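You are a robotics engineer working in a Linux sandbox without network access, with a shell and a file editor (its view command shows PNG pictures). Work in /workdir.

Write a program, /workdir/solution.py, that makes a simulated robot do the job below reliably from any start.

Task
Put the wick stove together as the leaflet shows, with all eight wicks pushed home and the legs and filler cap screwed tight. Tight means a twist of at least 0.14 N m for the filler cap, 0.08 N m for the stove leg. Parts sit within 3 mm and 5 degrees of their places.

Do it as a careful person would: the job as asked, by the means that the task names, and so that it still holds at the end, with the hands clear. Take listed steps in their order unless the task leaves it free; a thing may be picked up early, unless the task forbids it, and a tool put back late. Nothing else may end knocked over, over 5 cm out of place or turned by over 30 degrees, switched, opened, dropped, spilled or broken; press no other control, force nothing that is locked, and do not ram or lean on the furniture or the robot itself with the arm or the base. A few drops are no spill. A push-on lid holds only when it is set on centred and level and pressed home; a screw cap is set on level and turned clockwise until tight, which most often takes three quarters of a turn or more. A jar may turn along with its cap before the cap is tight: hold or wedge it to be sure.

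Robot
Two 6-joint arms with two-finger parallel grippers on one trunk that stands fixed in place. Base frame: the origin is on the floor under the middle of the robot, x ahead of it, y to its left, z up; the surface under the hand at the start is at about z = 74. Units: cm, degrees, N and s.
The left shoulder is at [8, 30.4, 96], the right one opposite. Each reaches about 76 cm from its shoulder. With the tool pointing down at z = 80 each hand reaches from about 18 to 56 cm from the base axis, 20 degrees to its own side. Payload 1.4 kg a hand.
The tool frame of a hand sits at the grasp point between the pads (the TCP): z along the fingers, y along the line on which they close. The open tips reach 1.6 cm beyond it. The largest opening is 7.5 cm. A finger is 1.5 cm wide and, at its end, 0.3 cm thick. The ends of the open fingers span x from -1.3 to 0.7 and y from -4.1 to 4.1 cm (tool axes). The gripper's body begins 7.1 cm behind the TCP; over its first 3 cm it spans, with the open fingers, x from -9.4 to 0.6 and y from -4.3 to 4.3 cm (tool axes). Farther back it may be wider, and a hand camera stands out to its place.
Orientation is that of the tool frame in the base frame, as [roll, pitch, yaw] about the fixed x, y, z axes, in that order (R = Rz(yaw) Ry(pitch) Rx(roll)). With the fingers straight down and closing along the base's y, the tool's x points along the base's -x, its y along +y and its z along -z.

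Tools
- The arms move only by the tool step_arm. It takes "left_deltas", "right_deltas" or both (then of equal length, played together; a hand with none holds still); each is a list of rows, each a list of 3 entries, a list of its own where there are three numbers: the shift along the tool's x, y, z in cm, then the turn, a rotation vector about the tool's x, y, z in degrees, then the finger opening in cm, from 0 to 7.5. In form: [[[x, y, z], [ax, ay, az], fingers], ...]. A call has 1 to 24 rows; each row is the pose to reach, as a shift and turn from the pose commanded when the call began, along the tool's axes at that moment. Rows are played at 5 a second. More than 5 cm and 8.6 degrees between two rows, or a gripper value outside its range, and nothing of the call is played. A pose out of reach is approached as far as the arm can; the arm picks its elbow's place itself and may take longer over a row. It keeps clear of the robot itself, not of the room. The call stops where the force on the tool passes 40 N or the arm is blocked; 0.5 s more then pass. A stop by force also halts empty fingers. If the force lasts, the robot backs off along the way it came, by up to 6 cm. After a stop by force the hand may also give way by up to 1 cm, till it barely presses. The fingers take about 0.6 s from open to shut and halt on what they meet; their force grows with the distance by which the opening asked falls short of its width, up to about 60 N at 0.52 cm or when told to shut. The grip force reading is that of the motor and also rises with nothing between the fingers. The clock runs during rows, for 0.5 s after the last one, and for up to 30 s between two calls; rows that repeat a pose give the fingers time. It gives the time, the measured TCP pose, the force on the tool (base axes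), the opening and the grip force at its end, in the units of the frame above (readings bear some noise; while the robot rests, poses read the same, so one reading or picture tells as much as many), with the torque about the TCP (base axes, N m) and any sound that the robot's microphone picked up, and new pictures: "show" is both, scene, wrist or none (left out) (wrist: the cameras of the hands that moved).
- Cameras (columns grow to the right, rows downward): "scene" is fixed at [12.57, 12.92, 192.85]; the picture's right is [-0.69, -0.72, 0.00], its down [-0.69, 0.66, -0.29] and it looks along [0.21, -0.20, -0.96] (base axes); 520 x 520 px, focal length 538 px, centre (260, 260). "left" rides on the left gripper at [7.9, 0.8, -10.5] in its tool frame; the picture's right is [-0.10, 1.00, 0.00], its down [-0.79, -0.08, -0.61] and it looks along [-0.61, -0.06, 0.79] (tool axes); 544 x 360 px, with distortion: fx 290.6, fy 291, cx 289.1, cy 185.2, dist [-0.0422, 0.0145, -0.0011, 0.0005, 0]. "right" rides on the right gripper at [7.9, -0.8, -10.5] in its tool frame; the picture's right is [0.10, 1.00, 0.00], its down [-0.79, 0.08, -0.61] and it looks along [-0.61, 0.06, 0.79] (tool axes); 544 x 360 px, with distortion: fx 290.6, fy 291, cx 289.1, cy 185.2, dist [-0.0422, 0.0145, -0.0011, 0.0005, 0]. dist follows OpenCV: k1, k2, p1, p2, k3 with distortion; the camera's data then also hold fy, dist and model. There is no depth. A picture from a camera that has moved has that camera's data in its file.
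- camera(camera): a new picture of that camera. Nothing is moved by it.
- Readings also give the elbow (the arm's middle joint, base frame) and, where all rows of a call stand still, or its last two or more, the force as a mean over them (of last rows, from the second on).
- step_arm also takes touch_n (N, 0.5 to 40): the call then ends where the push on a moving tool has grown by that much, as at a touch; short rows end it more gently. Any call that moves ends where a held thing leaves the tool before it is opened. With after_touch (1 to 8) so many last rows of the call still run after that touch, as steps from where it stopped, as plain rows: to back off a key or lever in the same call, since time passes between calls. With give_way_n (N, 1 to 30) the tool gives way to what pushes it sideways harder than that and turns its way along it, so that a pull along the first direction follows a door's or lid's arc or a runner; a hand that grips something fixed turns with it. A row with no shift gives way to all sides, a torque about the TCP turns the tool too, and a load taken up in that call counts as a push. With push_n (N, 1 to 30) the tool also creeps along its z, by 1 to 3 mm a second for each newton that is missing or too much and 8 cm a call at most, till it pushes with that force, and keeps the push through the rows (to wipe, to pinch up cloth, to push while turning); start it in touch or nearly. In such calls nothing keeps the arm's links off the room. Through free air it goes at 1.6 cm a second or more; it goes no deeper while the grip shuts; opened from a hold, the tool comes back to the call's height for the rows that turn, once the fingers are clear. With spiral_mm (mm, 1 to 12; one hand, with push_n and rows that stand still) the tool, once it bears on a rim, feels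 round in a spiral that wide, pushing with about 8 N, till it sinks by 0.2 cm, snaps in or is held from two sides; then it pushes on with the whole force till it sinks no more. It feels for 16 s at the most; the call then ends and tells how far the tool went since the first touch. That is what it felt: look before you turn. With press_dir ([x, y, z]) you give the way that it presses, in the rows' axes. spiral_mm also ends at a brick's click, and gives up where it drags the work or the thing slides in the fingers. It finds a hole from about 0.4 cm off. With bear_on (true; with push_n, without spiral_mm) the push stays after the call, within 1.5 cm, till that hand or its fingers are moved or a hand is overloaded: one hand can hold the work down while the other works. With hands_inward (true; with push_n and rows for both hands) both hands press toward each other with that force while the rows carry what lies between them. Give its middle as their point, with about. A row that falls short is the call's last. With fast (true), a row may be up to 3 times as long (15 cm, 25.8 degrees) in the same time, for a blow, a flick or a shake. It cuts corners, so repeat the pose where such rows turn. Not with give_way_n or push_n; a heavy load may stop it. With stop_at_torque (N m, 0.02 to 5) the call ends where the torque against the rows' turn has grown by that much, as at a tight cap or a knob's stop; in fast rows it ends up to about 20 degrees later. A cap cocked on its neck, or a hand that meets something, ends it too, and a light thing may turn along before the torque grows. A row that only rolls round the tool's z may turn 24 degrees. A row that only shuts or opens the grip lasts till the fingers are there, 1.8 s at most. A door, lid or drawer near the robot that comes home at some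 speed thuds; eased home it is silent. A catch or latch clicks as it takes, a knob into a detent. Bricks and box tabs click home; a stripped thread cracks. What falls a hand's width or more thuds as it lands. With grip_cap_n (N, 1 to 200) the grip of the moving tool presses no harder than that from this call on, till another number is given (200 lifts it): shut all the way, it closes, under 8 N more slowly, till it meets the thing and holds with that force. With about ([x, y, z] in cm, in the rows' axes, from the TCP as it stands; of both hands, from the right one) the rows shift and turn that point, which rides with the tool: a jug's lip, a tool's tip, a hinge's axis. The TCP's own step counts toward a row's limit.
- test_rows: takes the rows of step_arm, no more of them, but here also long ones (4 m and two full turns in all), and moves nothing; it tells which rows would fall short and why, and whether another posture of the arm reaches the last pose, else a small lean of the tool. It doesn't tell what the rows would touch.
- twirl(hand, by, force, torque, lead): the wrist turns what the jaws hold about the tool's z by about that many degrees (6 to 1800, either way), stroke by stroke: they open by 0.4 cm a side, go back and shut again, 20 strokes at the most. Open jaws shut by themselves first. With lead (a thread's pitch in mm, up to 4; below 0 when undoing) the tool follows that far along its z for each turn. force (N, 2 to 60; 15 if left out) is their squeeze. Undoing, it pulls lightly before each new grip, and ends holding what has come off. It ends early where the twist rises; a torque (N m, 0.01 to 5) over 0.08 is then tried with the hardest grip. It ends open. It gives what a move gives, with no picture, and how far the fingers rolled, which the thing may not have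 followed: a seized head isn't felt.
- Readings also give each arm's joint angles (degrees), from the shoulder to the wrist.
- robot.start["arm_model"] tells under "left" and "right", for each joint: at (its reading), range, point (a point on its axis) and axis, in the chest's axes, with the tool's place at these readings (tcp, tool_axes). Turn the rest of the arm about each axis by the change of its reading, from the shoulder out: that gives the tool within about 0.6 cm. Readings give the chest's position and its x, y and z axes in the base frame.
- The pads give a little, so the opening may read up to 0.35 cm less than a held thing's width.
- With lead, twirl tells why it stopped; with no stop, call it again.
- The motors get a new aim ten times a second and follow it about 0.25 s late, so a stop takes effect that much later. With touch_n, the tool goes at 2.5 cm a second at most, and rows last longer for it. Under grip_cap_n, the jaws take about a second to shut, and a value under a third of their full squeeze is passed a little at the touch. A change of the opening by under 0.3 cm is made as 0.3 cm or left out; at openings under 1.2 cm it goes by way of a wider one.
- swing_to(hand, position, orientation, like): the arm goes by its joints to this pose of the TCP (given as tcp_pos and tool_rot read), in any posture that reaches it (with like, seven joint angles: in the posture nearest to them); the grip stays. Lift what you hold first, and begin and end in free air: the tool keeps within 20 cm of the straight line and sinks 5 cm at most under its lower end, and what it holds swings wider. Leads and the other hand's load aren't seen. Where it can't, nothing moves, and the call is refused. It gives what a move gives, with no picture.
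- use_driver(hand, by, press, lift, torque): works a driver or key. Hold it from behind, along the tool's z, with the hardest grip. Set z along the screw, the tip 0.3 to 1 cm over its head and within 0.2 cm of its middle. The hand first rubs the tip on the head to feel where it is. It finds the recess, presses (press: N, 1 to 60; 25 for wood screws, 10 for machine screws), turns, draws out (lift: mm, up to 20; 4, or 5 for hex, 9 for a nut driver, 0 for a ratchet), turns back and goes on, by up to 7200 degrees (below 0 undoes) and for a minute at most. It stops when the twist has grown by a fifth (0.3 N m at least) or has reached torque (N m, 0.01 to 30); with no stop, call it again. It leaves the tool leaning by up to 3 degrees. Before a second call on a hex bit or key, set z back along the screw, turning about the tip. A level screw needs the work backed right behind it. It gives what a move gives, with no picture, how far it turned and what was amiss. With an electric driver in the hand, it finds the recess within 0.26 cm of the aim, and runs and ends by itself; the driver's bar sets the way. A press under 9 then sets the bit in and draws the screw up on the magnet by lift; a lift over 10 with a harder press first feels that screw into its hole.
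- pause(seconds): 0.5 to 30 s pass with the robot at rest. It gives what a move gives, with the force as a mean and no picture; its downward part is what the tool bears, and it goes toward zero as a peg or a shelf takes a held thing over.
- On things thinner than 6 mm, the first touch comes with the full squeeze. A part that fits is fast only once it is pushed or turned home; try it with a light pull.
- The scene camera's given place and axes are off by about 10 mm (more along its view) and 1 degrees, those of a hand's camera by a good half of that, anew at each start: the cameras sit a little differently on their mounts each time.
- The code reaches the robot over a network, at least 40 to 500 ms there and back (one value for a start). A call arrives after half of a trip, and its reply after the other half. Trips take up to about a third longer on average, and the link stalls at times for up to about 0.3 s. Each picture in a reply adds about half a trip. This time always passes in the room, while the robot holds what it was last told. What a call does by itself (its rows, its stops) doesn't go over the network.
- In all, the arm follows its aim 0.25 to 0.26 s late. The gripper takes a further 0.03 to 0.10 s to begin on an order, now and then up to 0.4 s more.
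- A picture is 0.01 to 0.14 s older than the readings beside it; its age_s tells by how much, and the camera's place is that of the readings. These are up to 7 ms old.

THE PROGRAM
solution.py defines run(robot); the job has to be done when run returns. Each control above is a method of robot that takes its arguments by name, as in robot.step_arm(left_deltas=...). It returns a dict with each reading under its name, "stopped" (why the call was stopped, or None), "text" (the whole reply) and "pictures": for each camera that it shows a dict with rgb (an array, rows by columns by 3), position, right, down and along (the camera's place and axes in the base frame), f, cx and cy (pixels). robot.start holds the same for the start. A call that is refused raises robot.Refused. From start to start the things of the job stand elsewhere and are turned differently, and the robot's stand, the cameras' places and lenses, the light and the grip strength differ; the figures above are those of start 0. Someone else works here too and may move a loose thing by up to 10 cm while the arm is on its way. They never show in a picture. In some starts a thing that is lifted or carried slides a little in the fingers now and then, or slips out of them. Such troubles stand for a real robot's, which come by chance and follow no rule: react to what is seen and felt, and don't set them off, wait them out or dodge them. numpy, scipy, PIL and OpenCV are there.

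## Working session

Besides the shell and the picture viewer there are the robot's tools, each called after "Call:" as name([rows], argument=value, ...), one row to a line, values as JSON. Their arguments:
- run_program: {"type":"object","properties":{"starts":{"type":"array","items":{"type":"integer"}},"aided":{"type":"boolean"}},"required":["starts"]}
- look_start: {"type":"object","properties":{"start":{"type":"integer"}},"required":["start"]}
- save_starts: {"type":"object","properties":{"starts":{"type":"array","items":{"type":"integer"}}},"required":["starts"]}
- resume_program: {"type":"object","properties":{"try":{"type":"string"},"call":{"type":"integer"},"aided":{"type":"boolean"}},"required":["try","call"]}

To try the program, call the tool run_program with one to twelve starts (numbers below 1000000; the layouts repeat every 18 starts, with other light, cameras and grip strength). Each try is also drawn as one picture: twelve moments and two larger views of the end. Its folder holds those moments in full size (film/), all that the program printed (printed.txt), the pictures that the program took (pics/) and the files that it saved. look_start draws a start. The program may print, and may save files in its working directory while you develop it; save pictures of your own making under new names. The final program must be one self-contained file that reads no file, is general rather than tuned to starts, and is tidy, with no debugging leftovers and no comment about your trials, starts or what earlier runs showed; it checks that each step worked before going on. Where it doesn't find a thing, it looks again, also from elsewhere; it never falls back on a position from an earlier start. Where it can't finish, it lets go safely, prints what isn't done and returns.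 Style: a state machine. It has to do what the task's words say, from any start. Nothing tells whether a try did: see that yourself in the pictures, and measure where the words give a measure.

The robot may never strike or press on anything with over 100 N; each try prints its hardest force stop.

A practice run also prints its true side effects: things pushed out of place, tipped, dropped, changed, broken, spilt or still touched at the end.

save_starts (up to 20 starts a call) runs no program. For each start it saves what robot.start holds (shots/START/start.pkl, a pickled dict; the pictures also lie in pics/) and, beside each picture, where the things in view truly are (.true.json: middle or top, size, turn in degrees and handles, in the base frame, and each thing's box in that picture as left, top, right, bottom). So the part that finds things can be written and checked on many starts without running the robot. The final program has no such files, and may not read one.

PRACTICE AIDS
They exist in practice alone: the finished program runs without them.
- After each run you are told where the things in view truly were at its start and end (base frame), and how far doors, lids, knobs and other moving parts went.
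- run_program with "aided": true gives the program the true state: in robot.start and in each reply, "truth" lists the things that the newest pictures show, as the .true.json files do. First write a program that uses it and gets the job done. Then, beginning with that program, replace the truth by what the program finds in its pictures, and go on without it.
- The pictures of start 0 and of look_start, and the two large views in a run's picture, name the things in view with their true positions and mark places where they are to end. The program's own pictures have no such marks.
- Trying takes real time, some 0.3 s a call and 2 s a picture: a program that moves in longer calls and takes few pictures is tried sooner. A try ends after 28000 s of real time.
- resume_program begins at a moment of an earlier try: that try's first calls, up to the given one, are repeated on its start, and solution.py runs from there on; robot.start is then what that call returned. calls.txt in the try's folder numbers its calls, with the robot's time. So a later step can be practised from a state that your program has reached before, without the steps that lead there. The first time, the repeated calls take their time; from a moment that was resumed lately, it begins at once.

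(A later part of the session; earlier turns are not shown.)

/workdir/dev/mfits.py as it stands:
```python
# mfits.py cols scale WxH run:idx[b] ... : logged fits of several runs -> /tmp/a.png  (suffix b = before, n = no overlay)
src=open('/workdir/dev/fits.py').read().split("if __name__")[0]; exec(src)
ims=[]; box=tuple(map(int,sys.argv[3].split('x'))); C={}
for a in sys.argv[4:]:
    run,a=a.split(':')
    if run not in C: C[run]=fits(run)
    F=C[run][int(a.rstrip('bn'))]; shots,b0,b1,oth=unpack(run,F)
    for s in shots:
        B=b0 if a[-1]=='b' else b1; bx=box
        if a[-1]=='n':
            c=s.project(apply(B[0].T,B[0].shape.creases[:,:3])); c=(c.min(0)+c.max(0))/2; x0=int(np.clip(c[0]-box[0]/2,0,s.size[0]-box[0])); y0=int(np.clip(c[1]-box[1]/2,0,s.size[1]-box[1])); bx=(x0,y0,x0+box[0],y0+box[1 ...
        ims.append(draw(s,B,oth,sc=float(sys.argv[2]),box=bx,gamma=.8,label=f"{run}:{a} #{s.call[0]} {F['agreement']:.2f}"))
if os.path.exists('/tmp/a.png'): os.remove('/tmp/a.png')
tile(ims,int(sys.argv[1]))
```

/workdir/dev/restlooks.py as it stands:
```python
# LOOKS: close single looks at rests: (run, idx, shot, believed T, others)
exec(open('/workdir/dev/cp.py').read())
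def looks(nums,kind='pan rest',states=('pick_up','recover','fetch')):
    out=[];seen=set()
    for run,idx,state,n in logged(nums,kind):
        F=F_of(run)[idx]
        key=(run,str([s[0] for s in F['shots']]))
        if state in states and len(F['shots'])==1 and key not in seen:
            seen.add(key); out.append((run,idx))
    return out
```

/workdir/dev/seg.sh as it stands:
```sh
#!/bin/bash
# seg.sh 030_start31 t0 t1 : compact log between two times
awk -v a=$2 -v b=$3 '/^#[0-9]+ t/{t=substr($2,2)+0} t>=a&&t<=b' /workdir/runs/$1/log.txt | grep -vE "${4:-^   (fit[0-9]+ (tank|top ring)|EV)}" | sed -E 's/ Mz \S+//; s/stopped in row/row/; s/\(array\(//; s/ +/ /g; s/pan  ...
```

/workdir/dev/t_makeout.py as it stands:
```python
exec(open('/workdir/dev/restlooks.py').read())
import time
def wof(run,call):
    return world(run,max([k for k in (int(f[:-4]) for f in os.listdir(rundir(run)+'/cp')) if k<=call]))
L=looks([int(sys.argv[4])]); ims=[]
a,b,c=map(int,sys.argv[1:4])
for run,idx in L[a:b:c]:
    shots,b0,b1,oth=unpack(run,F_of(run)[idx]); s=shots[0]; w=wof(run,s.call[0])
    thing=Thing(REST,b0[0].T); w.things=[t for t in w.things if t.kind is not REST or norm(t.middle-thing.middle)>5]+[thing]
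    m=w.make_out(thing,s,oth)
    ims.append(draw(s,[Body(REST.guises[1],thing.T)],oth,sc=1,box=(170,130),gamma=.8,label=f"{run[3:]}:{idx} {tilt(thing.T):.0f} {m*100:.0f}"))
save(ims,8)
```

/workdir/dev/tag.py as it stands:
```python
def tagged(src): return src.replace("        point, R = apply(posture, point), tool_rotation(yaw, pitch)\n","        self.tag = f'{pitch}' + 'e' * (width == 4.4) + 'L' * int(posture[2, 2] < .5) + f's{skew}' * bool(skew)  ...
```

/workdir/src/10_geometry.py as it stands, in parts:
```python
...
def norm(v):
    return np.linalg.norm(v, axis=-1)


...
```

```bash
cd /workdir && W=125 dev/seg.sh 033_start39 1515 1545 | grep -v "tank\|top ring\|rest1\|^#.* 1x" | head -24; W=125 dev/seg.sh 033_start39 1700 1725 | grep -v "tank\|top ring\|rest1" | head -24; W=125 dev/seg.sh 033_start53 850 990 '^   (fit|EV)' | grep -v "^#.* 1x" | head -70
```

```text
#848 t1515 l 6x 0.0cm 1d > 52.44,11.80,97.55 F 2,1,1 o 4.3 
#849 t1518 l 9x 1.2cm 0d > 52.43,11.81,96.28 F 2,-0,-0 o 4.3 
 fit528 rest [850, 851] a=0.90 n=29 d=-0.16,0.05,0.04 r=0.6,0.5,0.1
 OFF [ 0.08 -0.11 1.58]
#852 t1520 l 2x 0.4cm 2d touch_=16 > 52.49,11.97,96.13 F 0,-1,0 o 4.3 
-- release rest [-0.18, 0.05, -0.17]), 1)
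#855 t1524 l 2x 2.5cm 0d > 52.65,11.87,98.71 F -4,1,-4 o 5.99 
-- inspect rest 
 fit532 rest [857, 858] a=0.95 n=55 d=-0.07,-0.06,0.06 r=-0.2,0.1,-1.4
 INSPECT [ 0.09 -0.06 1.4 ]
 TRUE [-0.18, 0.05, -0.17]), 0)
== checkpoint 858 18 done real 2511s cpu 285s
-- fetch rest 
 PLAN rest [36.77 -8.45 74.47] 0s right -40eL 4.4 16.3 
-- pick_up rest 
#859 t1531 r 22x 28.7cm 121d > 33.84,-5.19,78.82 F 0,1,2 o 6.0 
 fit533 rest [860] a=0.45 n=62 d=-0.15,0.62,0.06 r=-0.1,-0.0,0.5
#861 t1534 r 5x 3.2cm 0d > 33.60,-5.00,76.28 F -3,-5,13 o 5.98 
#862 t1536 r 6x 0.0cm 0d > 33.61,-5.02,76.35 F -3,2,11 o 5.98 
#863 t1538 r 6x 0.8cm 1d > 33.63,-5.07,76.25 F -7,-2,21 o 5.92 
!! TROUBLE the right arm was held up
-- recover rest [-0.18, 14.61, -0.17]), 0)
#867 t1542 r 3x 4.0cm 0d > 33.46,-5.01,80.29 F 2,5,-3 o 6.0 
-- fetch rest 
#935 t1708 r 15x 35.7cm 11d > 66.14,-29.98,81.15 F -7,1,0 o 2.5 
#936 t1710 r 6x 0.0cm 0d > 66.08,-29.93,80.98 F -3,0,-1 o 2.5 
 fit567 rest [937] a=0.38 n=60 d=-0.42,-0.06,-0.20 r=-0.2,-0.3,2.9
 fit569 rest [937] a=0.64 n=42 d=-0.54,-0.13,-0.16 r=-2.5,0.9,1.9
#938 t1712 r 2x 0.6cm 3d > 65.68,-29.78,80.94 F -8,-0,-0 o 2.5 
#939 t1714 r 6x 0.0cm 0d > 65.69,-29.86,81.00 F -7,1,-1 o 2.5 
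#940 t1716 r 6x 0.4cm 1d > 65.33,-29.91,80.51 F 4,-0,-1 o 2.5 
 fit571 rest [941] a=0.51 n=47 d=0.43,-0.29,-0.23 r=-0.3,0.2,9.7
 fit573 rest [941] a=0.65 n=43 d=0.13,-0.17,-0.03 r=-0.1,-2.6,0.4
#942 t1719 r 5x 3.2cm 3d > 65.38,-30.10,77.48 F -10,1,1 o 2.5 
#943 t1721 r 1x 0.0cm 0d > 65.28,-30.03,77.27 F 2,-0,-1 o 0.0 
!! TROUBLE the fingers missed the rest
-- recover rest [12.49, -7.17, -0.17]), 0)
#944 t1722 r 1x 0.2cm 0d > 65.24,-30.03,77.19 F 9,-2,2 o 0.0 
#945 t1724 r 1x 0.0cm 0d > 65.18,-29.85,77.22 F 0,0,2 o 2.5 
#946 t1725 r 3x 4.0cm 0d > 65.15,-29.86,80.97 F -1,-0,-2 o 2.5 
#436 t854 l 4x 1.1cm 1d touch_=16 > 49.84,13.62,91.26 F 5,-0,0 o 5.14 
 PECK
 OFF [ 0.15 -0.17 0.46]
#439 t860 l 6x 0.1cm 0d > 49.83,13.59,91.35 F 0,0,0 o 5.14 
#440 t862 l 9x 1.2cm 0d > 49.94,13.51,90.83 F -2,1,12 o 5.14 
#441 t867 l 18x 0.5cm 1d > 49.93,13.53,90.84 F -4,1,8 o 5.14 
#442 t871 l 18x 0.0cm 0d > 49.94,13.54,90.84 F -3,2,8 o 5.14 
#443 t876 l 18x 0.0cm 0d > 49.95,13.48,90.82 F -4,1,10 o 5.14 
 OFF [0.19 0.84 1.37]
#446 t880 l 2x 1.6cm 1d > 49.88,13.45,91.56 F 6,-2,2 o 5.14 
 PECK
 OFF [0.24 0.14 2.26]
#449 t885 l 2x 0.2cm 2d > 49.87,13.63,91.24 F 4,-2,-0 o 5.14 
#450 t887 l 6x 0.0cm 0d > 49.94,13.67,91.32 F -2,1,-1 o 5.14 
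#451 t889 l 6x 0.2cm 0d > 49.83,13.57,91.38 F 0,-0,-0 o 5.14 
 OFF [ 0.2 -0.04 0.25]
#454 t894 l 6x 0.1cm 0d > 49.92,13.57,91.37 F 2,-0,-0 o 5.14 
#455 t897 l 9x 1.2cm 0d > 49.93,13.64,90.87 F -0,-1,11 o 5.14 
#456 t901 l 18x 0.6cm 1d > 49.88,13.54,90.87 F -0,-0,9 o 5.14 
#457 t906 l 18x 0.0cm 0d > 49.86,13.55,90.84 F -5,2,8 o 5.14 
#458 t910 l 18x 0.0cm 0d > 49.90,13.50,90.87 F -5,2,7 o 5.14 
 OFF [0.1 0.85 0.29]
#461 t915 l 2x 1.6cm 1d > 50.02,13.54,91.78 F 3,-1,1 o 5.14 
 PECK
 OFF [0.33 0.38 0.06]
#464 t919 l 2x 0.4cm 0d > 49.64,13.36,91.42 F 6,-1,-0 o 5.14 
 OFF [ 0.11 -0.02 0.24]
#467 t923 l 6x 0.2cm 0d > 49.57,13.17,91.50 F -3,1,-1 o 5.14 
#468 t926 l 9x 1.2cm 0d > 49.67,13.12,90.89 F -1,1,8 o 5.14 
#469 t930 l 18x 0.4cm 1d > 49.69,13.12,90.87 F -1,1,7 o 5.14 
#470 t935 l 18x 0.0cm 0d > 49.72,13.13,90.86 F -2,1,7 o 5.14 
#471 t940 l 18x 0.0cm 0d > 49.71,13.08,90.89 F -1,2,10 o 5.14 
 OFF [0.44 0.8 2.49]
#474 t944 l 2x 1.6cm 1d > 49.73,13.19,91.69 F -3,0,-2 o 5.14 
 PECK
 OFF [0.49 0.27 1.27]
#477 t948 l 2x 0.5cm 1d > 49.97,13.53,91.51 F -5,1,-3 o 5.14 
 OFF [0.31 0.14 0.82]
#480 t953 l 2x 0.2cm 1d > 49.97,13.56,91.47 F 8,-2,1 o 5.14 
#481 t955 l 6x 0.0cm 0d > 49.96,13.66,91.42 F -3,1,-2 o 5.14 
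 OFF [0.12 0.02 0.19]
#484 t960 l 6x 0.2cm 0d > 49.82,13.57,91.38 F 4,-1,0 o 5.14 
#485 t963 l 9x 1.2cm 0d > 49.81,13.60,90.84 F -1,-1,12 o 5.14 
#486 t967 l 18x 0.6cm 1d > 49.84,13.62,90.84 F -4,1,8 o 5.14 
#487 t972 l 18x 0.0cm 0d > 49.86,13.59,90.83 F -0,-1,10 o 5.14 
#488 t976 l 18x 0.0cm 0d > 49.93,13.56,90.84 F -4,1,6 o 5.14 
 OFF [0.2 0.78 0.6 ]
#491 t980 l 2x 1.6cm 1d > 49.91,13.53,91.53 F -6,2,-2 o 5.14 
 PECK
 OFF [0.46 0.16 1.01]
#494 t985 l 2x 0.5cm 1d > 49.91,13.15,91.41 F 3,-1,-0 o 5.14 
 OFF [ 0.32 -0.02 3.33]
#497 t989 l 2x 0.2cm 3d > 49.69,13.22,91.40 F 3,-2,0 o 5.14 
```

```bash
cd /workdir && for r in 023 024 027 030 033; do dev/sum.sh $r | grep -E "ppppp" | cut -c1-160; done; cat dev/x7.py | head -20; cat dev/build.py
```

```text
#489 144s narrow(44,-11) l30 ppppppp I[0.06 -0.02 0.77] T0.,0.,-0.1,0
end t 3128 pan(67,-31) r40 via  [40.96 -0.86 92.75] pan(41,-1) r40 ppppppppppppp !pan rest does not go in@1814 ppppppppppppp !pan rest does not go in@1976 ppppp
#489 94s narrow(30,-12) r30 pppppp I[0.07 -0.01 0.98] T-0.01,0.1,-0.1,0
#1285 542s pan(47,-39) r40 ppppppppppppp !pan rest does not go in@1607 ppppppppppppp !pan rest does not go in@1840 pan(24,-2) l20e p !pan rest is not seen in fi
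#689 239s narrow(53,-9) r40 pppppppppppppp !narrow sleeve does not go in@970 pp I[0.15 -0.03 0.51] T0.09,-0.11,-0.1,0
#681 263s narrow(49,22) r50 pppppppppppp I[0.16 0.08 0.38] T0.,0.,-0.1,0
#1486 367s pan(73,-41) r-30eL via  [46.81 21.42 75. ] pan(47,21) l30 p !pan rest is not seen in fingers@2536 p !pan rest is not seen in fingers@2555 pan(47,30) 
#539 155s !no hand can bring wide sleeve to its place@838 wide(48,-11) l40 ppppp I[0.12 0.19 0.36] T0.,0.,-0.05,0
#1201 370s pan(37,-9) r-20eL ppppppppppppp !pan rest does not go in@1690 ppppp I[0.14 -0.16 1.45] T0.07,0.11,-0.17,0
#502 129s wide(51,-9) l40 ppppp I[0.16 0.24 0.4 ] T0.,0.,-0.05,0
#471 110s narrow(45,-19) r30 pppppp I[0.02 0.02 0.98] T0.,-0.,-0.1,0
#414 96s wick(39,-31) r40 ppppp L-0.11 I[0.1 0.09 0.04] T0.06,0.08,0.,0
#487 93s wick(39,-24) r40 ppppp L-0.08 I[0.04 0.02 0.11] T0.,-0.01,0.,1
end t 1444 wick(35,-3) l20 ppp !wick slipped out of fingers@297 wick(35,-7) l20 ppppppp L3.33 !wick does not sit right@584 wick(35,-10) l20 pppppppp L3.62 I[0.7
#905 234s top(44,36) l10 pppppp I[0.11 0.03 0.35] T0.01,-0.1,-0.12,0
#517 127s wide(48,-11) l40 pppppp I[0.05 0.22 0.4 ] T0.1,0.,-0.05,0
#501 290s narrow(34,-10) r30 pppppppp I[0.13 -0.02 1.14] T0.,0.,-0.1,0
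#656 529s narrow(44,-5) l20 pppppppppppppp !narrow sleeve does not go in@1282 pp I[0.07 0.02 1.39] T0.1,-0.01,-0.1,0
#509 160s narrow(53,-9) r40 pppppp I[0.01 0.01 0.89] T0.11,0.09,-0.1,0
# after x4.py: DROPS={start:[kinds]} -> each thing of these kinds is dropped once after its lift (max 3); give_up skips the seat
START=int(re.findall(r'\d+',os.getcwd())[-1]) if (re:=__import__('re')) and re.findall(r'\d+',os.getcwd()) else -1
_carry=Assembly.carry; DROPPED=[]; _rng=np.random.default_rng(START+1)
def carry(self):
    k=self.seat.kind; key=round(float(self.hands[0].link.robot.start['left_tcp_pos'][0]),2)
    if k in DROPS.get(STARTS.get(key),DROPS.get('all',())) and self.seat not in DROPPED and sum(s.kind is k for s in DROPPED)<3:
        DROPPED.append(self.seat); h=self.job.hand; rng=np.random.default_rng(int(key*100)+len(DROPPED))
        big=globals().get('TUMBLE',0)
        for _ in range(200):
            T=raised(about(h.tool[:3,3],from_rotvec(polar(rng.uniform(25,60 if k.height<3 else 40) if big else 12,rng.uniform(0,360))))@h.tool,rng.uniform(4,9) if big else 2.5)
            if strain(h,T)<9 and self.clearance(h,[T],4,load=apply(h.hold,k.hull))>1: break
        self.travel(h,T,1.0); note('   DROP',h.load.middle)
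        h.grip(self.job.grip.opening); h.grip(0); h.check_load()
    return _carry(self)
Assembly.carry=carry
_give=Assembly.give_up
def give_up(self):
    if self.seat in DROPPED and self.troubles==PATIENCE+1:
        _give(self); note('!! TROUBLE SKIPPED'); self.seats=[s for s in self.seats if s is not self.seat and not (self.seat.kind is NARROW and s.kind is SPREADER)]; return self.choose
    return _give(self)
import sys,glob
# build.py [extra files...] : src/*.py (+ dev/hooks.py + extras) -> solution.py ; KEY=VALUE args are appended
src='\n\n'.join(open(f).read().strip('\n')+'\n' for f in sorted(glob.glob('/workdir/src/*.py')))
files=[a for a in sys.argv[1:] if '=' not in a]
exec(open('/workdir/dev/tag.py').read())
if files: src=tagged(src)+open('/workdir/dev/hooks.py').read()+''.join('\n'+a+'\n' for a in sys.argv[1:] if '=' in a)+''.join('\n'+open('/workdir/dev/'+f).read() for f in files)
compile(src,'solution.py','exec'); open('/workdir/solution.py','w').write(src); print(len(src.splitlines()),'lines')
```

```bash
cd /workdir && W=125 dev/seg.sh 033_start53 825 880 | grep -v "^#.* 1x" | grep -n "narrow\|OFF\|^#" | head -30; i=$(W=125 dev/seg.sh 033_start53 909 912 | grep -o "fit[0-9]* narrow" | head -1 | tr -dc 0-9); python3 dev/mfits.py 2 3 200x200 33_53:${i}n
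```

```text
1:#421 t827 l 13x 22.3cm 9d > 49.73,13.31,94.82 F 6,-2,1 o 5.14 
2:#422 t832 r 20x 58.9cm 94d > 39.34,3.56,95.32 F -0,-0,-2 o 7.5 
3:-- insert narrow sleeve 
5: fit251 narrow sleeve [423, 424] a=0.94 n=181 d=-0.03,-0.06,0.10 r=-0.8,-0.3,0.0
6: OFF [0.25 0.96 0.27]
7:#425 t836 l 3x 1.3cm 0d > 49.89,13.37,93.89 F -0,0,1 o 5.14 
8: fit254 narrow sleeve [426, 427] a=0.86 n=177 d=-0.07,-0.02,0.12 r=-0.7,-0.3,-0.0
9: OFF [0.21 0.17 0.6 ]
10:#428 t839 l 2x 0.2cm 0d > 49.87,13.57,93.52 F 5,-3,1 o 5.14 
11:#429 t842 l 6x 0.0cm 0d > 49.96,13.63,93.65 F 1,-1,0 o 5.14 
12: fit257 narrow sleeve [430, 431] a=0.80 n=185 d=-0.08,-0.02,0.11 r=-0.7,-0.3,0.0
13: fit258 narrow sleeve [430, 431] a=0.79 n=185 d=0.26,-0.29,-0.19 r=-0.6,-0.2,0.0
14: fit259 narrow sleeve [430, 431] a=0.74 n=184 d=-0.42,0.24,0.41 r=-0.8,-0.2,-0.0
15: fit260 narrow sleeve [430, 431] a=0.43 n=166 d=-0.19,-0.17,-0.09 r=0.5,0.7,0.0
16: fit261 narrow sleeve [430, 431] a=0.50 n=184 d=-0.45,0.09,0.49 r=-2.3,-0.5,0.0
17: OFF [ 0.02 -0.14 0.53]
18:#432 t847 l 6x 0.1cm 0d > 49.85,13.70,93.65 F 1,-0,-0 o 5.14 
19:#433 t849 l 9x 1.2cm 0d > 49.86,13.66,92.36 F 2,-0,-2 o 5.14 
20: fit264 narrow sleeve [434, 435] a=0.79 n=165 d=-0.11,-0.00,0.10 r=-0.4,0.0,0.0
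21: fit265 narrow sleeve [434, 435] a=0.80 n=166 d=0.24,-0.29,-0.21 r=-0.4,0.0,0.0
22: fit266 narrow sleeve [434, 435] a=0.75 n=176 d=-0.43,0.26,0.40 r=-0.6,-0.0,-0.0
23: fit267 narrow sleeve [434, 435] a=0.45 n=161 d=-0.04,-0.05,-0.13 r=-0.4,0.2,0.0
24: fit268 narrow sleeve [434, 435] a=0.42 n=186 d=-0.44,0.01,0.21 r=-1.2,0.8,-0.0
25: OFF [ 0.19 -0.27 1.24]
26:#436 t854 l 4x 1.1cm 1d touch_=16 > 49.84,13.62,91.26 F 5,-0,0 o 5.14 
28: fit271 narrow sleeve [437, 438] a=0.82 n=150 d=-0.11,-0.01,0.11 r=-0.5,0.0,0.0
29: fit272 narrow sleeve [437, 438] a=0.83 n=150 d=0.24,-0.29,-0.19 r=-0.5,0.1,-0.0
30: fit273 narrow sleeve [437, 438] a=0.84 n=148 d=-0.45,0.28,0.41 r=-0.5,-0.0,0.0
31: fit274 narrow sleeve [437, 438] a=0.45 n=139 d=0.09,0.00,-0.14 r=0.1,-0.6,-0.0
32: fit275 narrow sleeve [437, 438] a=0.46 n=164 d=-0.01,-0.19,0.28 r=-3.0,-1.9,0.0
```

View /tmp/a.png

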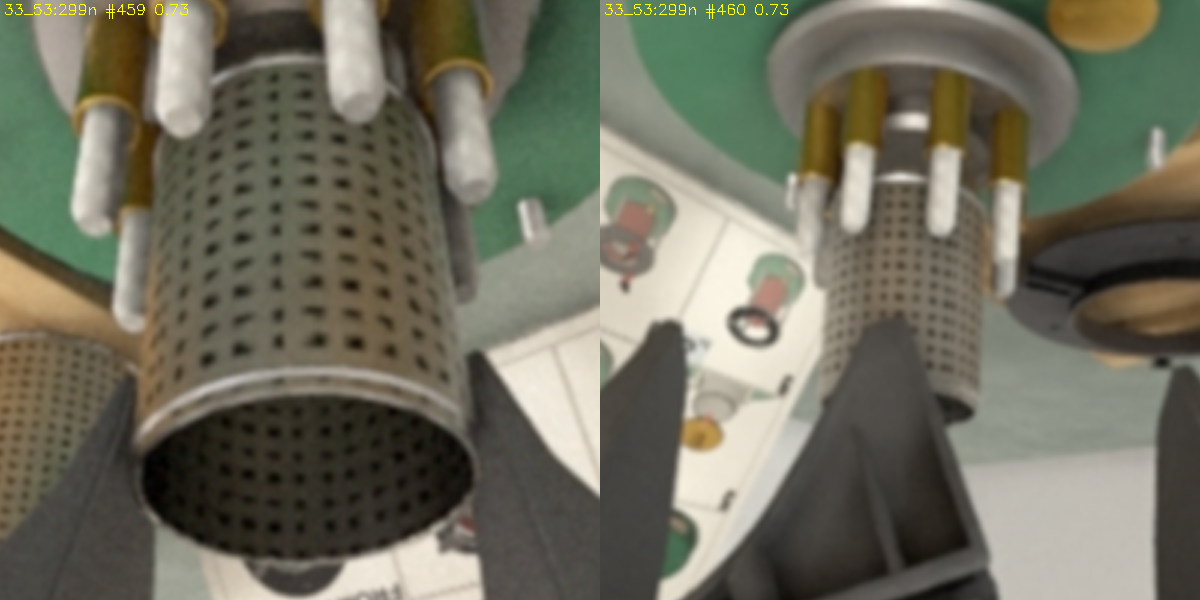

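```bash
cd /workdir; python3 dev/build.py x4.py; rm -rf runs/031_*/pics runs/032_*/film
```

```text
2730 lines
```

Call:
run_program(starts=[66,67,56,57,54,55,58,59], aided=true)

```text
start 66: the program ran to its end; ended at 1543 s after 982 calls; force stops 0; side effects: none; picture: runs/034_start66/film.png
truly, at the start (base frame, cm): stove tank middle [59.0, 2.0, 79.0], turned -87.0 degrees; cotton wick middle [45.5, -13.8, 80.2], turned -90.0 degrees; cotton wick middle [45.5, -17.3, 80.2], turned -90.0 degrees; cotton wick middle [45.5, -20.8, 80.2], turned -90.0 degrees; cotton wick middle [45.5, -24.3, 80.2], turned -90.0 degrees; cotton wick middle [45.5, -27.8, 80.2], turned -90.0 degrees; cotton wick middle [45.5, -31.3, 80.2], turned -90.0 degrees; cotton wick middle [45.5, -34.8, 80.2], turned -90.0 degrees; cotton wick middle [45.5, -38.3, 80.2], turned -90.0 degrees; narrow pierced sleeve middle [43.3, 2.5, 77.5], turned 104.0 degrees; flame spreader middle [54.5, -24.0, 76.3], turned -90.0 degrees; wide pierced sleeve middle [68.0, -17.5, 79.9], turned -90.0 degrees; burner casing middle [69.5, -30.4, 81.2], turned -84.0 degrees; top ring middle [62.2, 30.0, 77.0], turned -89.0 degrees; pan rest middle [73.0, -40.2, 76.5], turned 110.0 degrees; pan rest middle [46.9, -46.2, 75.5], turned -165.0 degrees
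truly, at the end (base frame, cm): stove tank middle [49.5, 2.6, 79.0], turned -81.0 degrees; narrow pierced sleeve middle [49.5, 2.7, 84.9], turned -8.0 degrees; flame spreader middle [49.5, 2.7, 89.0], turned -63.0 degrees; wide pierced sleeve middle [49.5, 2.7, 85.3], turned -72.0 degrees; burner casing middle [49.5, 2.6, 85.7], turned -55.0 degrees; top ring middle [49.5, 2.6, 93.1], turned -81.0 degrees; pan rest middle [41.2, 1.4, 94.1], turned -171.0 degrees; pan rest middle [54.8, -4.0, 94.1], turned -53.0 degrees; pan rest middle [52.6, 10.4, 94.1], turned -111.0 degrees; filler cap middle [41.7, 1.4, 80.4], turned 56.0 degrees; stove leg middle [58.0, 3.9, 86.5], turned 33.0 degrees; stove leg middle [44.1, 9.3, 86.5], turned 68.0 degrees; stove leg middle [46.3, -5.4, 86.5], turned 53.0 degrees; napkin middle [55.6, -57.9, 75.5], its own corners [[58.2, -55.4, 74.0], [62.6, -61.4, 75.9], [56.8, -71.0, 74.1], [44.5, -48.9, 74.1]], 38% lying open
pick_up: the flame spreader is not where it was
The stove is put together.

start 67: the program ran to its end; ended at 1525 s after 919 calls; force stops 0; side effects: none; picture: runs/034_start67/film.png
truly, at the start (base frame, cm): stove tank middle [45.0, 13.0, 79.0], turned -89.0 degrees; cotton wick middle [30.5, -3.8, 80.2], turned -90.0 degrees; cotton wick middle [30.5, -7.3, 80.2], turned -90.0 degrees; cotton wick middle [30.5, -10.8, 80.2], turned -90.0 degrees; cotton wick middle [30.5, -14.3, 80.2], turned -90.0 degrees; cotton wick middle [30.5, -17.8, 80.2], turned -90.0 degrees; cotton wick middle [30.5, -21.3, 80.2], turned -90.0 degrees; cotton wick middle [30.5, -24.8, 80.2], turned -90.0 degrees; cotton wick middle [30.5, -28.3, 80.2], turned -90.0 degrees; narrow pierced sleeve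 middle [38.0, -2.4, 78.5], turned 61.0 degrees; flame spreader middle [39.5, -14.0, 76.3], turned -90.0 degrees; wide pierced sleeve middle [48.8, -11.9, 79.9], turned 0.0 degrees; burner casing middle [45.6, -28.6, 81.2], turned -145.0 degrees; top ring middle [49.5, 39.6, 77.0], turned -90.0 degrees; pan rest middle [26.6, -21.4, 75.5], turned 89.0 degrees; pan rest middle [26.0, -12.1, 74.4], turned -63.0 degrees
truly, at the end (base frame, cm): stove tank middle [44.4, 13.1, 79.0], turned -93.0 degrees; narrow pierced sleeve middle [44.4, 13.1, 84.9], turned 60.0 degrees; flame spreader middle [44.4, 13.0, 89.0], turned -48.0 degrees; wide pierced sleeve middle [44.4, 13.1, 85.3], turned 23.0 degrees; burner casing middle [44.4, 13.1, 85.7], turned -99.0 degrees; top ring middle [44.5, 13.2, 93.1], turned -93.0 degrees; pan rest middle [49.1, 20.2, 94.1], turned 57.0 degrees; pan rest middle [36.1, 13.6, 94.1], turned 178.0 degrees; pan rest middle [48.3, 5.7, 94.1], turned -64.0 degrees; filler cap middle [36.5, 13.5, 80.4], turned -37.0 degrees; stove leg middle [40.5, 20.8, 86.5], turned -38.0 degrees; stove leg middle [53.0, 12.7, 86.5], turned 14.0 degrees; stove leg middle [39.8, 5.9, 86.5], turned 42.0 degrees; napkin middle [40.6, -47.9, 75.5], its own corners [[43.2, -45.4, 74.0], [47.6, -51.4, 75.9], [41.8, -61.0, 74.1], [29.5, -38.9, 74.1]], 38% lying open; ring board middle [44.5, 39.6, 75.2], turned -90.0 degrees; red tray middle [42.5, -72.0, 76.0], turned -90.0 degrees
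The stove is put together.

start 56: the program ran to its end; ended at 1511 s after 908 calls; force stops 0; side effects: none; picture: runs/034_start56/film.png
truly, at the start (base frame, cm): stove tank middle [39.8, 8.9, 79.0], turned -99.0 degrees; cotton wick middle [30.1, -10.7, 80.2], turned -89.0 degrees; cotton wick middle [30.2, -14.2, 80.2], turned -89.0 degrees; cotton wick middle [30.2, -17.7, 80.2], turned -89.0 degrees; cotton wick middle [30.3, -21.2, 80.2], turned -89.0 degrees; cotton wick middle [30.4, -24.7, 80.2], turned -89.0 degrees; cotton wick middle [30.4, -28.2, 80.2], turned -89.0 degrees; cotton wick middle [30.5, -31.7, 80.2], turned -89.0 degrees; cotton wick middle [30.6, -35.2, 80.2], turned -89.0 degrees; narrow pierced sleeve middle [35.6, -12.2, 78.5], turned -62.0 degrees; flame spreader middle [39.3, -20.7, 76.3], turned -89.0 degrees; wide pierced sleeve middle [50.4, -15.0, 79.9], turned 100.0 degrees; burner casing middle [53.5, -29.5, 81.2], turned -89.0 degrees; top ring middle [49.5, 35.5, 77.0], turned -90.0 degrees; pan rest middle [26.5, -11.7, 75.5], turned -65.0 degrees; pan rest middle [62.9, -21.4, 74.4], turned -80.0 degrees
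truly, at the end (base frame, cm): stove tank middle [39.7, 9.0, 79.0], turned -104.0 degrees; narrow pierced sleeve middle [39.7, 9.0, 84.9], turned -59.0 degrees; flame spreader middle [39.8, 9.0, 89.0], turned -57.0 degrees; wide pierced sleeve middle [39.8, 9.0, 85.3], turned 116.0 degrees; burner casing middle [39.7, 9.0, 85.7], turned -38.0 degrees; top ring middle [39.7, 9.0, 93.1], turned 136.0 degrees; pan rest middle [31.6, 11.1, 94.1], turned -15.0 degrees; pan rest middle [42.0, 1.0, 94.1], turned -75.0 degrees; pan rest middle [45.6, 15.0, 94.1], turned 46.0 degrees; filler cap middle [32.1, 10.9, 80.4], turned 110.0 degrees; stove leg middle [48.1, 7.0, 86.5], turned -15.0 degrees; stove leg middle [33.8, 2.8, 86.5], turned 32.0 degrees; napkin middle [40.6, -52.9, 75.5], its own corners [[43.2, -50.4, 74.0], [47.6, -56.4, 75.9], [41.8, -66.0, 74.1], [29.5, -43.9, 74.1]], 38% lying open; ring board middle [44.5, 35.5, 75.2], turned -90.0 degrees; red tray middle [42.5, -77.0, 76.0], turned -90.0 degrees; wick board middle [44.3, -22.6, 76.2], turned -89.0 degrees
The stove is put together.

start 57: the program ran to its end; ended at 1718 s after 1014 calls; force stops 0; side effects: none; picture: runs/034_start57/film.png
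truly, at the start (base frame, cm): stove tank middle [48.8, 4.1, 79.0], turned -89.0 degrees; cotton wick middle [35.5, -13.8, 80.2], turned -90.0 degrees; cotton wick middle [35.5, -17.3, 80.2], turned -90.0 degrees; cotton wick middle [35.5, -20.8, 80.2], turned -90.0 degrees; cotton wick middle [35.5, -24.3, 80.2], turned -90.0 degrees; cotton wick middle [35.5, -27.8, 80.2], turned -90.0 degrees; cotton wick middle [35.5, -31.3, 80.2], turned -90.0 degrees; cotton wick middle [35.5, -34.8, 80.2], turned -90.0 degrees; cotton wick middle [35.5, -38.3, 80.2], turned -90.0 degrees; narrow pierced sleeve middle [44.1, -11.7, 78.5], turned -105.0 degrees; flame spreader middle [44.5, -24.0, 76.3], turned -90.0 degrees; wide pierced sleeve middle [58.0, -17.5, 79.9], turned -90.0 degrees; burner casing middle [56.7, -39.1, 81.2], turned -40.0 degrees; top ring middle [52.6, 29.7, 77.0], turned -92.0 degrees; pan rest middle [34.9, -42.7, 75.5], turned 148.0 degrees; pan rest middle [35.9, -6.9, 74.4], turned -129.0 degrees
truly, at the end (base frame, cm): stove tank middle [48.7, 4.2, 79.0], turned -90.0 degrees; cotton wick middle [45.6, 2.9, 81.2], turned -59.0 degrees; narrow pierced sleeve middle [48.7, 4.2, 84.9], turned -105.0 degrees; flame spreader middle [48.7, 4.2, 89.0], turned 2.0 degrees; wide pierced sleeve middle [48.7, 4.2, 85.3], turned -66.0 degrees; burner casing middle [48.8, 4.2, 85.7], turned 17.0 degrees; top ring middle [48.7, 4.2, 93.1], turned -90.0 degrees; pan rest middle [52.9, 11.4, 94.1], turned -120.0 degrees; pan rest middle [40.2, 4.2, 94.1], turned -1.0 degrees; pan rest middle [52.9, -3.2, 94.1], turned -60.0 degrees; filler cap middle [40.8, 4.2, 80.4], turned -75.0 degrees; stove leg middle [44.3, 11.6, 86.5], turned 32.0 degrees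; stove leg middle [57.3, 4.2, 86.5], turned 7.0 degrees; stove leg middle [44.4, -3.3, 86.5], turned 62.0 degrees; napkin middle [45.6, -57.9, 75.5], its own corners [[48.2, -55.4, 74.0], [52.6, -61.4, 75.9], [46.8, -71.0, 74.1], [34.5, -48.9, 74.1]], 38% lying open; ring board middle [47.6, 29.8, 75.2], turned -92.0 degrees
pick_up: the flame spreader is not where it was
The stove is put together.

start 54: the program ran to its end; ended at 1602 s after 1009 calls; force stops 0; side effects: none; picture: runs/034_start54/film.png
truly, at the start (base frame, cm): stove tank middle [42.3, 2.2, 79.0], turned -92.0 degrees; cotton wick middle [25.5, -13.7, 80.2], turned -90.0 degrees; cotton wick middle [25.5, -17.2, 80.2], turned -90.0 degrees; cotton wick middle [25.5, -20.7, 80.2], turned -90.0 degrees; cotton wick middle [25.5, -24.2, 80.2], turned -90.0 degrees; cotton wick middle [25.5, -27.7, 80.2], turned -90.0 degrees; cotton wick middle [25.5, -31.2, 80.2], turned -90.0 degrees; cotton wick middle [25.5, -34.7, 80.2], turned -90.0 degrees; cotton wick middle [25.5, -38.2, 80.2], turned -90.0 degrees; narrow pierced sleeve middle [23.5, -0.7, 77.5], turned 111.0 degrees; flame spreader middle [34.5, -24.0, 76.3], turned -90.0 degrees; wide pierced sleeve middle [46.6, -20.2, 79.9], turned -171.0 degrees; burner casing middle [53.5, -41.6, 80.9], turned -56.0 degrees; top ring middle [43.0, 27.7, 77.0], turned -93.0 degrees; pan rest middle [21.0, -20.2, 75.5], turned -42.0 degrees; pan rest middle [21.3, -38.6, 75.5], turned -71.0 degrees
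truly, at the end (base frame, cm): stove tank middle [42.1, 2.4, 79.0], turned -94.0 degrees; narrow pierced sleeve middle [42.0, 2.4, 84.9], turned 77.0 degrees; flame spreader middle [42.0, 2.4, 89.0], turned -65.0 degrees; wide pierced sleeve middle [42.1, 2.3, 85.3], turned -129.0 degrees; burner casing middle [42.1, 2.4, 85.7], turned -10.0 degrees; top ring middle [42.1, 2.4, 93.1], turned 25.0 degrees; pan rest middle [45.6, -5.2, 94.1], turned -65.0 degrees; pan rest middle [46.9, 9.2, 94.1], turned -126.0 degrees; pan rest middle [33.7, 3.1, 94.1], turned -5.0 degrees; filler cap middle [34.2, 3.0, 80.4], turned 120.0 degrees; stove leg middle [50.7, 1.7, 86.5], turned -16.0 degrees; stove leg middle [38.4, 10.1, 86.5], turned 0.0 degrees; stove leg middle [37.2, -4.7, 86.5], turned 18.0 degrees; napkin middle [35.6, -57.9, 75.5], its own corners [[38.2, -55.4, 74.0], [42.6, -61.4, 75.9], [36.8, -71.0, 74.1], [24.5, -48.9, 74.1]], 38% lying open; ring board middle [37.7, 27.5, 75.2], turned -90.0 degrees; wick board middle [39.5, -26.0, 76.2], turned -90.0 degrees
insert: the stove is not where it was
The stove is put together.

start 55: the program ran to its end; ended at 1529 s after 936 calls; force stops 0; side effects: none; picture: runs/034_start55/film.png
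truly, at the start (base frame, cm): stove tank middle [47.5, 8.9, 79.0], turned -85.0 degrees; cotton wick middle [35.5, -8.7, 80.2], turned -90.0 degrees; cotton wick middle [35.5, -12.2, 80.2], turned -90.0 degrees; cotton wick middle [35.5, -15.7, 80.2], turned -90.0 degrees; cotton wick middle [35.5, -19.2, 80.2], turned -90.0 degrees; cotton wick middle [35.5, -22.7, 80.2], turned -90.0 degrees; cotton wick middle [35.5, -26.2, 80.2], turned -90.0 degrees; cotton wick middle [35.5, -29.7, 80.2], turned -90.0 degrees; cotton wick middle [35.5, -33.2, 80.2], turned -90.0 degrees; narrow pierced sleeve middle [44.5, -10.0, 78.5], turned -90.0 degrees; flame spreader middle [44.5, -19.0, 76.3], turned -90.0 degrees; wide pierced sleeve middle [55.4, -11.3, 79.9], turned 148.0 degrees; burner casing middle [62.9, -35.1, 80.9], turned -133.0 degrees; top ring middle [54.5, 35.5, 77.0], turned -90.0 degrees; pan rest middle [62.4, -0.6, 75.5], turned 69.0 degrees; pan rest middle [61.7, -21.4, 76.5], turned 19.0 degrees
truly, at the end (base frame, cm): stove tank middle [47.3, 9.0, 79.0], turned -85.0 degrees; narrow pierced sleeve middle [47.3, 8.9, 84.9], turned -87.0 degrees; flame spreader middle [47.4, 9.0, 89.0], turned -57.0 degrees; wide pierced sleeve middle [47.4, 9.0, 85.3], turned 154.0 degrees; burner casing middle [47.3, 8.9, 85.7], turned -78.0 degrees; top ring middle [47.3, 9.0, 93.1], turned -85.0 degrees; pan rest middle [38.9, 8.3, 94.1], turned 5.0 degrees; pan rest middle [51.0, 16.5, 94.1], turned 65.0 degrees; pan rest middle [52.1, 2.1, 94.1], turned 125.0 degrees; filler cap middle [39.5, 8.3, 80.4], turned 135.0 degrees; stove leg middle [43.7, 1.2, 86.5], turned 21.0 degrees; stove leg middle [55.9, 9.7, 86.5], turned 6.0 degrees; napkin middle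 [45.6, -52.9, 75.5], its own corners [[48.2, -50.4, 74.0], [52.6, -56.4, 75.9], [46.8, -66.0, 74.1], [34.5, -43.9, 74.1]], 38% lying open; ring board middle [49.5, 35.5, 75.2], turned -90.0 degrees; red tray middle [47.5, -77.0, 76.0], turned -90.0 degrees
The stove is put together.

start 58: the program ran to its end; ended at 1507 s after 964 calls; force stops 0; side effects: none; picture: runs/034_start58/film.png
truly, at the start (base frame, cm): stove tank middle [41.6, 13.4, 79.0], turned -86.0 degrees; cotton wick middle [25.5, -3.7, 80.2], turned -90.0 degrees; cotton wick middle [25.5, -7.2, 80.2], turned -90.0 degrees; cotton wick middle [25.5, -10.7, 80.2], turned -90.0 degrees; cotton wick middle [25.5, -14.2, 80.2], turned -90.0 degrees; cotton wick middle [25.5, -24.7, 80.2], turned -90.0 degrees; cotton wick middle [25.5, -28.2, 80.2], turned -90.0 degrees; narrow pierced sleeve middle [31.7, -3.6, 78.5], turned -117.0 degrees; flame spreader middle [34.5, -14.0, 76.3], turned -90.0 degrees; wide pierced sleeve middle [51.3, -11.0, 79.9], turned 87.0 degrees; burner casing middle [57.0, -28.3, 80.9], turned 122.0 degrees; top ring middle [42.7, 41.8, 77.0], turned -92.0 degrees; pan rest middle [35.9, -33.8, 75.5], turned -12.0 degrees; pan rest middle [21.1, -19.8, 75.5], turned 14.0 degrees; pan rest middle [37.2, -4.0, 76.5], turned -86.0 degrees; filler cap middle [22.7, 3.9, 74.8], turned -54.0 degrees
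truly, at the end (base frame, cm): stove tank middle [41.6, 13.4, 79.0], turned -85.0 degrees; cotton wick middle [42.6, 16.6, 81.2], turned -69.0 degrees; cotton wick middle [44.6, 14.9, 81.2], turned -70.0 degrees; cotton wick middle [38.6, 11.8, 81.2], turned 5.0 degrees; narrow pierced sleeve middle [41.6, 13.4, 84.9], turned -112.0 degrees; flame spreader middle [41.5, 13.5, 89.0], turned -55.0 degrees; wide pierced sleeve middle [41.7, 13.3, 85.3], turned 88.0 degrees; burner casing middle [41.7, 13.4, 85.7], turned -166.0 degrees; top ring middle [41.6, 13.4, 93.1], turned 155.0 degrees; pan rest middle [46.4, 6.5, 94.1], turned -55.0 degrees; pan rest middle [33.2, 12.7, 94.1], turned 5.0 degrees; pan rest middle [45.1, 21.1, 94.1], turned -115.0 degrees; filler cap middle [33.7, 12.6, 80.4], turned 131.0 degrees; stove leg middle [38.0, 5.5, 86.5], turned 6.0 degrees; stove leg middle [50.2, 14.2, 86.5], turned -8.0 degrees; stove leg middle [36.6, 20.4, 86.5], turned 49.0 degrees
The stove is put together.

start 59: the program ran to its end; ended at 1769 s after 990 calls; force stops 1, the hardest at 40 N; side effects: none; picture: runs/034_start59/film.png
truly, at the start (base frame, cm): stove tank middle [40.9, 19.4, 79.0], turned -87.0 degrees; cotton wick middle [30.5, 1.3, 80.2], turned -90.0 degrees; cotton wick middle [30.5, -2.2, 80.2], turned -90.0 degrees; cotton wick middle [30.5, -5.7, 80.2], turned -90.0 degrees; cotton wick middle [30.5, -9.2, 80.2], turned -90.0 degrees; cotton wick middle [30.5, -12.7, 80.2], turned -90.0 degrees; cotton wick middle [30.5, -16.2, 80.2], turned -90.0 degrees; cotton wick middle [30.5, -19.7, 80.2], turned -90.0 degrees; cotton wick middle [30.5, -23.2, 80.2], turned -90.0 degrees; narrow pierced sleeve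 middle [37.1, 3.4, 78.5], turned -72.0 degrees; flame spreader middle [39.5, -9.0, 76.3], turned -90.0 degrees; wide pierced sleeve middle [50.7, -6.8, 79.9], turned -8.0 degrees; burner casing middle [57.5, -23.1, 81.1], turned 178.0 degrees; top ring middle [49.5, 45.5, 77.0], turned -90.0 degrees; pan rest middle [26.1, -7.7, 75.5], turned -30.0 degrees; pan rest middle [60.4, -10.5, 76.5], turned -29.0 degrees
truly, at the end (base frame, cm): stove tank middle [40.9, 19.5, 79.0], turned -88.0 degrees; cotton wick middle [42.0, 22.7, 81.2], turned -57.0 degrees; cotton wick middle [43.9, 20.9, 81.2], turned -73.0 degrees; cotton wick middle [37.8, 18.1, 81.2], turned -73.0 degrees; narrow pierced sleeve middle [40.8, 19.5, 84.9], turned -41.0 degrees; flame spreader middle [40.8, 19.5, 89.0], turned -59.0 degrees; wide pierced sleeve middle [41.0, 19.5, 85.3], turned 12.0 degrees; burner casing middle [40.9, 19.5, 85.7], turned -128.0 degrees; top ring middle [41.0, 19.6, 93.1], turned -88.0 degrees; pan rest middle [32.5, 19.2, 94.1], turned -178.0 degrees; pan rest middle [45.5, 12.4, 94.1], turned -58.0 degrees; pan rest middle [44.9, 27.0, 94.1], turned 63.0 degrees; filler cap middle [33.0, 19.2, 80.4], turned 168.0 degrees; stove leg middle [36.9, 11.9, 86.5], turned 18.0 degrees; stove leg middle [36.3, 26.8, 86.5], turned 54.0 degrees; stove leg middle [49.5, 19.9, 86.5], turned 17.0 degrees
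The stove is put together.
```

```bash
cd /workdir; cp -r src bak/src_run034; ONLY=1 dev/sum.sh 034 | grep -E "===|!" | cut -c1-420; python3 - <<'E'
import re,glob,numpy as np,collections
R=collections.defaultdict(list)
for f in sorted(glob.glob('/workdir/runs/03[34]_start*/log.txt')):
    k=None
    for l in open(f):
        if l.startswith('-- inspect'): k=l[11:].strip()
        if l.strip().startswith('TRUE ('):
            v=[float(x) for x in re.findall(r'-?\d+\.?\d*',l)]
            if np.linalg.norm(v[:3])<2: R[k].append((np.hypot(*v[:2]),v[2],v[3] if len(v)>3 else 0,f[14:25]))
for k,v in R.items():
    a=np.array([x[:3] for x in v]); d=np.hypot(a[:,0],a[:,1]-np.median(a[:,1])); print(k,len(v),'max aside %.2f z %.2f..%.2f tilt %.0f'%(a[:,0].max(),a[:,1].min(),a[:,1].max(),a[:,2].max()),np.sort(d)[-4:].round(2),v[d.argmax()][3])
E
grep -B12 -A6 "passed its limit" runs/034_start59/log.txt | grep -v "fit[0-9]" | cut -c1-130
```

```text
=== 54
#892 186s pan(22,-38) r0e via  [ 42.69 -17.39 75. ] V pan(43,-17) l40e ppp !stove is not where it was@1366 p I[0.07 -0.05 1.77] T0.11,-0.17,-0.17,0
=== 55
=== 56
=== 57
#516 88s flame(44,-25) r30 V !flame spreader is not where it was@784 flame(52,-30) r40 p I[0.05 -0.12 0.56] T0.1,0.,-0.25,0
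=== 58
=== 59
=== 66
#474 76s flame(54,-25) r30 V !flame spreader is not where it was@656 flame(50,-16) r30 V p I[0.1 -0.12 0.63] T0.01,0.1,-0.25,0
=== 67
wick 128 max aside 0.13 z 0.00..0.20 tilt 1 [0.12 0.12 0.13 0.2 ] 034_start57
narrow sleeve 16 max aside 0.14 z -0.10..-0.10 tilt 0 [0.14 0.14 0.14 0.14] 033_start83
flame spreader 16 max aside 0.14 z -0.25..-0.25 tilt 0 [0.14 0.14 0.14 0.14] 033_start38
wide sleeve 16 max aside 0.14 z -0.05..-0.05 tilt 0 [0.14 0.14 0.14 0.14] 034_start55
casing 16 max aside 0.14 z -0.10..-0.10 tilt 0 [0.1  0.1  0.1  0.14] 034_start58
top ring 15 max aside 0.14 z -0.12..-0.12 tilt 0 [0.1  0.14 0.14 0.14] 034_start67
pan rest 34 max aside 0.20 z -0.17..-0.17 tilt 0 [0.19 0.19 0.19 0.2 ] 034_start54
filler cap 3 max aside 0.05 z -0.02..-0.02 tilt 0 [0.02 0.04 0.05] 034_start58
leg 6 max aside 0.10 z -0.12..-0.12 tilt 0 [0.05 0.06 0.08 0.1 ] 034_start57
#319 t595 l 6x 0.0cm 0d > 41.62,16.62,95.02 F -1,0,-1 Mz -0.02 o 0.68  
#320 t597 l 9x 1.2cm 0d > 41.56,16.50,93.98 F 1,-1,4 Mz 0.01 o 0.68  
   OFF [0.11 0.12 0.34]
#323 t600 l 4x 1.1cm 0d touch_=16 > 41.51,16.36,93.12 F -1,-0,4 Mz 0.0 o 0.68  
-- press wick (array([1.85, 1.84, 0.  ]), 0)
#324 t602 l 6x 1.3cm 1d > 41.54,16.36,91.74 F -2,2,1 Mz -0.02 o 0.68  
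#325 t604 l 6x 1.3cm 0d > 41.52,16.31,90.37 F 1,-1,3 Mz -0.03 o 0.68  
#326 t606 l 6x 1.4cm 0d > 41.51,16.31,88.94 F -2,2,3 Mz 0.0 o 0.68  
#327 t608 l 6x 1.4cm 0d > 41.49,16.26,87.53 F -1,-0,2 Mz -0.06 o 0.68  
#328 t609 l 6x 1.4cm 0d > 41.55,16.36,86.62 F -3,2,-0 Mz -0.01 o 0.68 STOP stopped in row 3 (left hand): the force on the tool pas
   PUSHED 0.05
-- release wick (array([0.06, 0.03, 0.  ]), 1)
#329 t610 l 1x 0.0cm 0d > 41.55,16.36,86.62 F -3,2,0 Mz -0.01 o 0.68  
#330 t611 l 1x 0.0cm 0d > 41.54,16.33,86.61 F -1,0,2 Mz 0.02 o 2.18  
#331 t612 l 2x 2.9cm 0d > 41.52,16.34,89.33 F 0,0,-1 Mz -0.01 o 2.18  
-- inspect wick 
```

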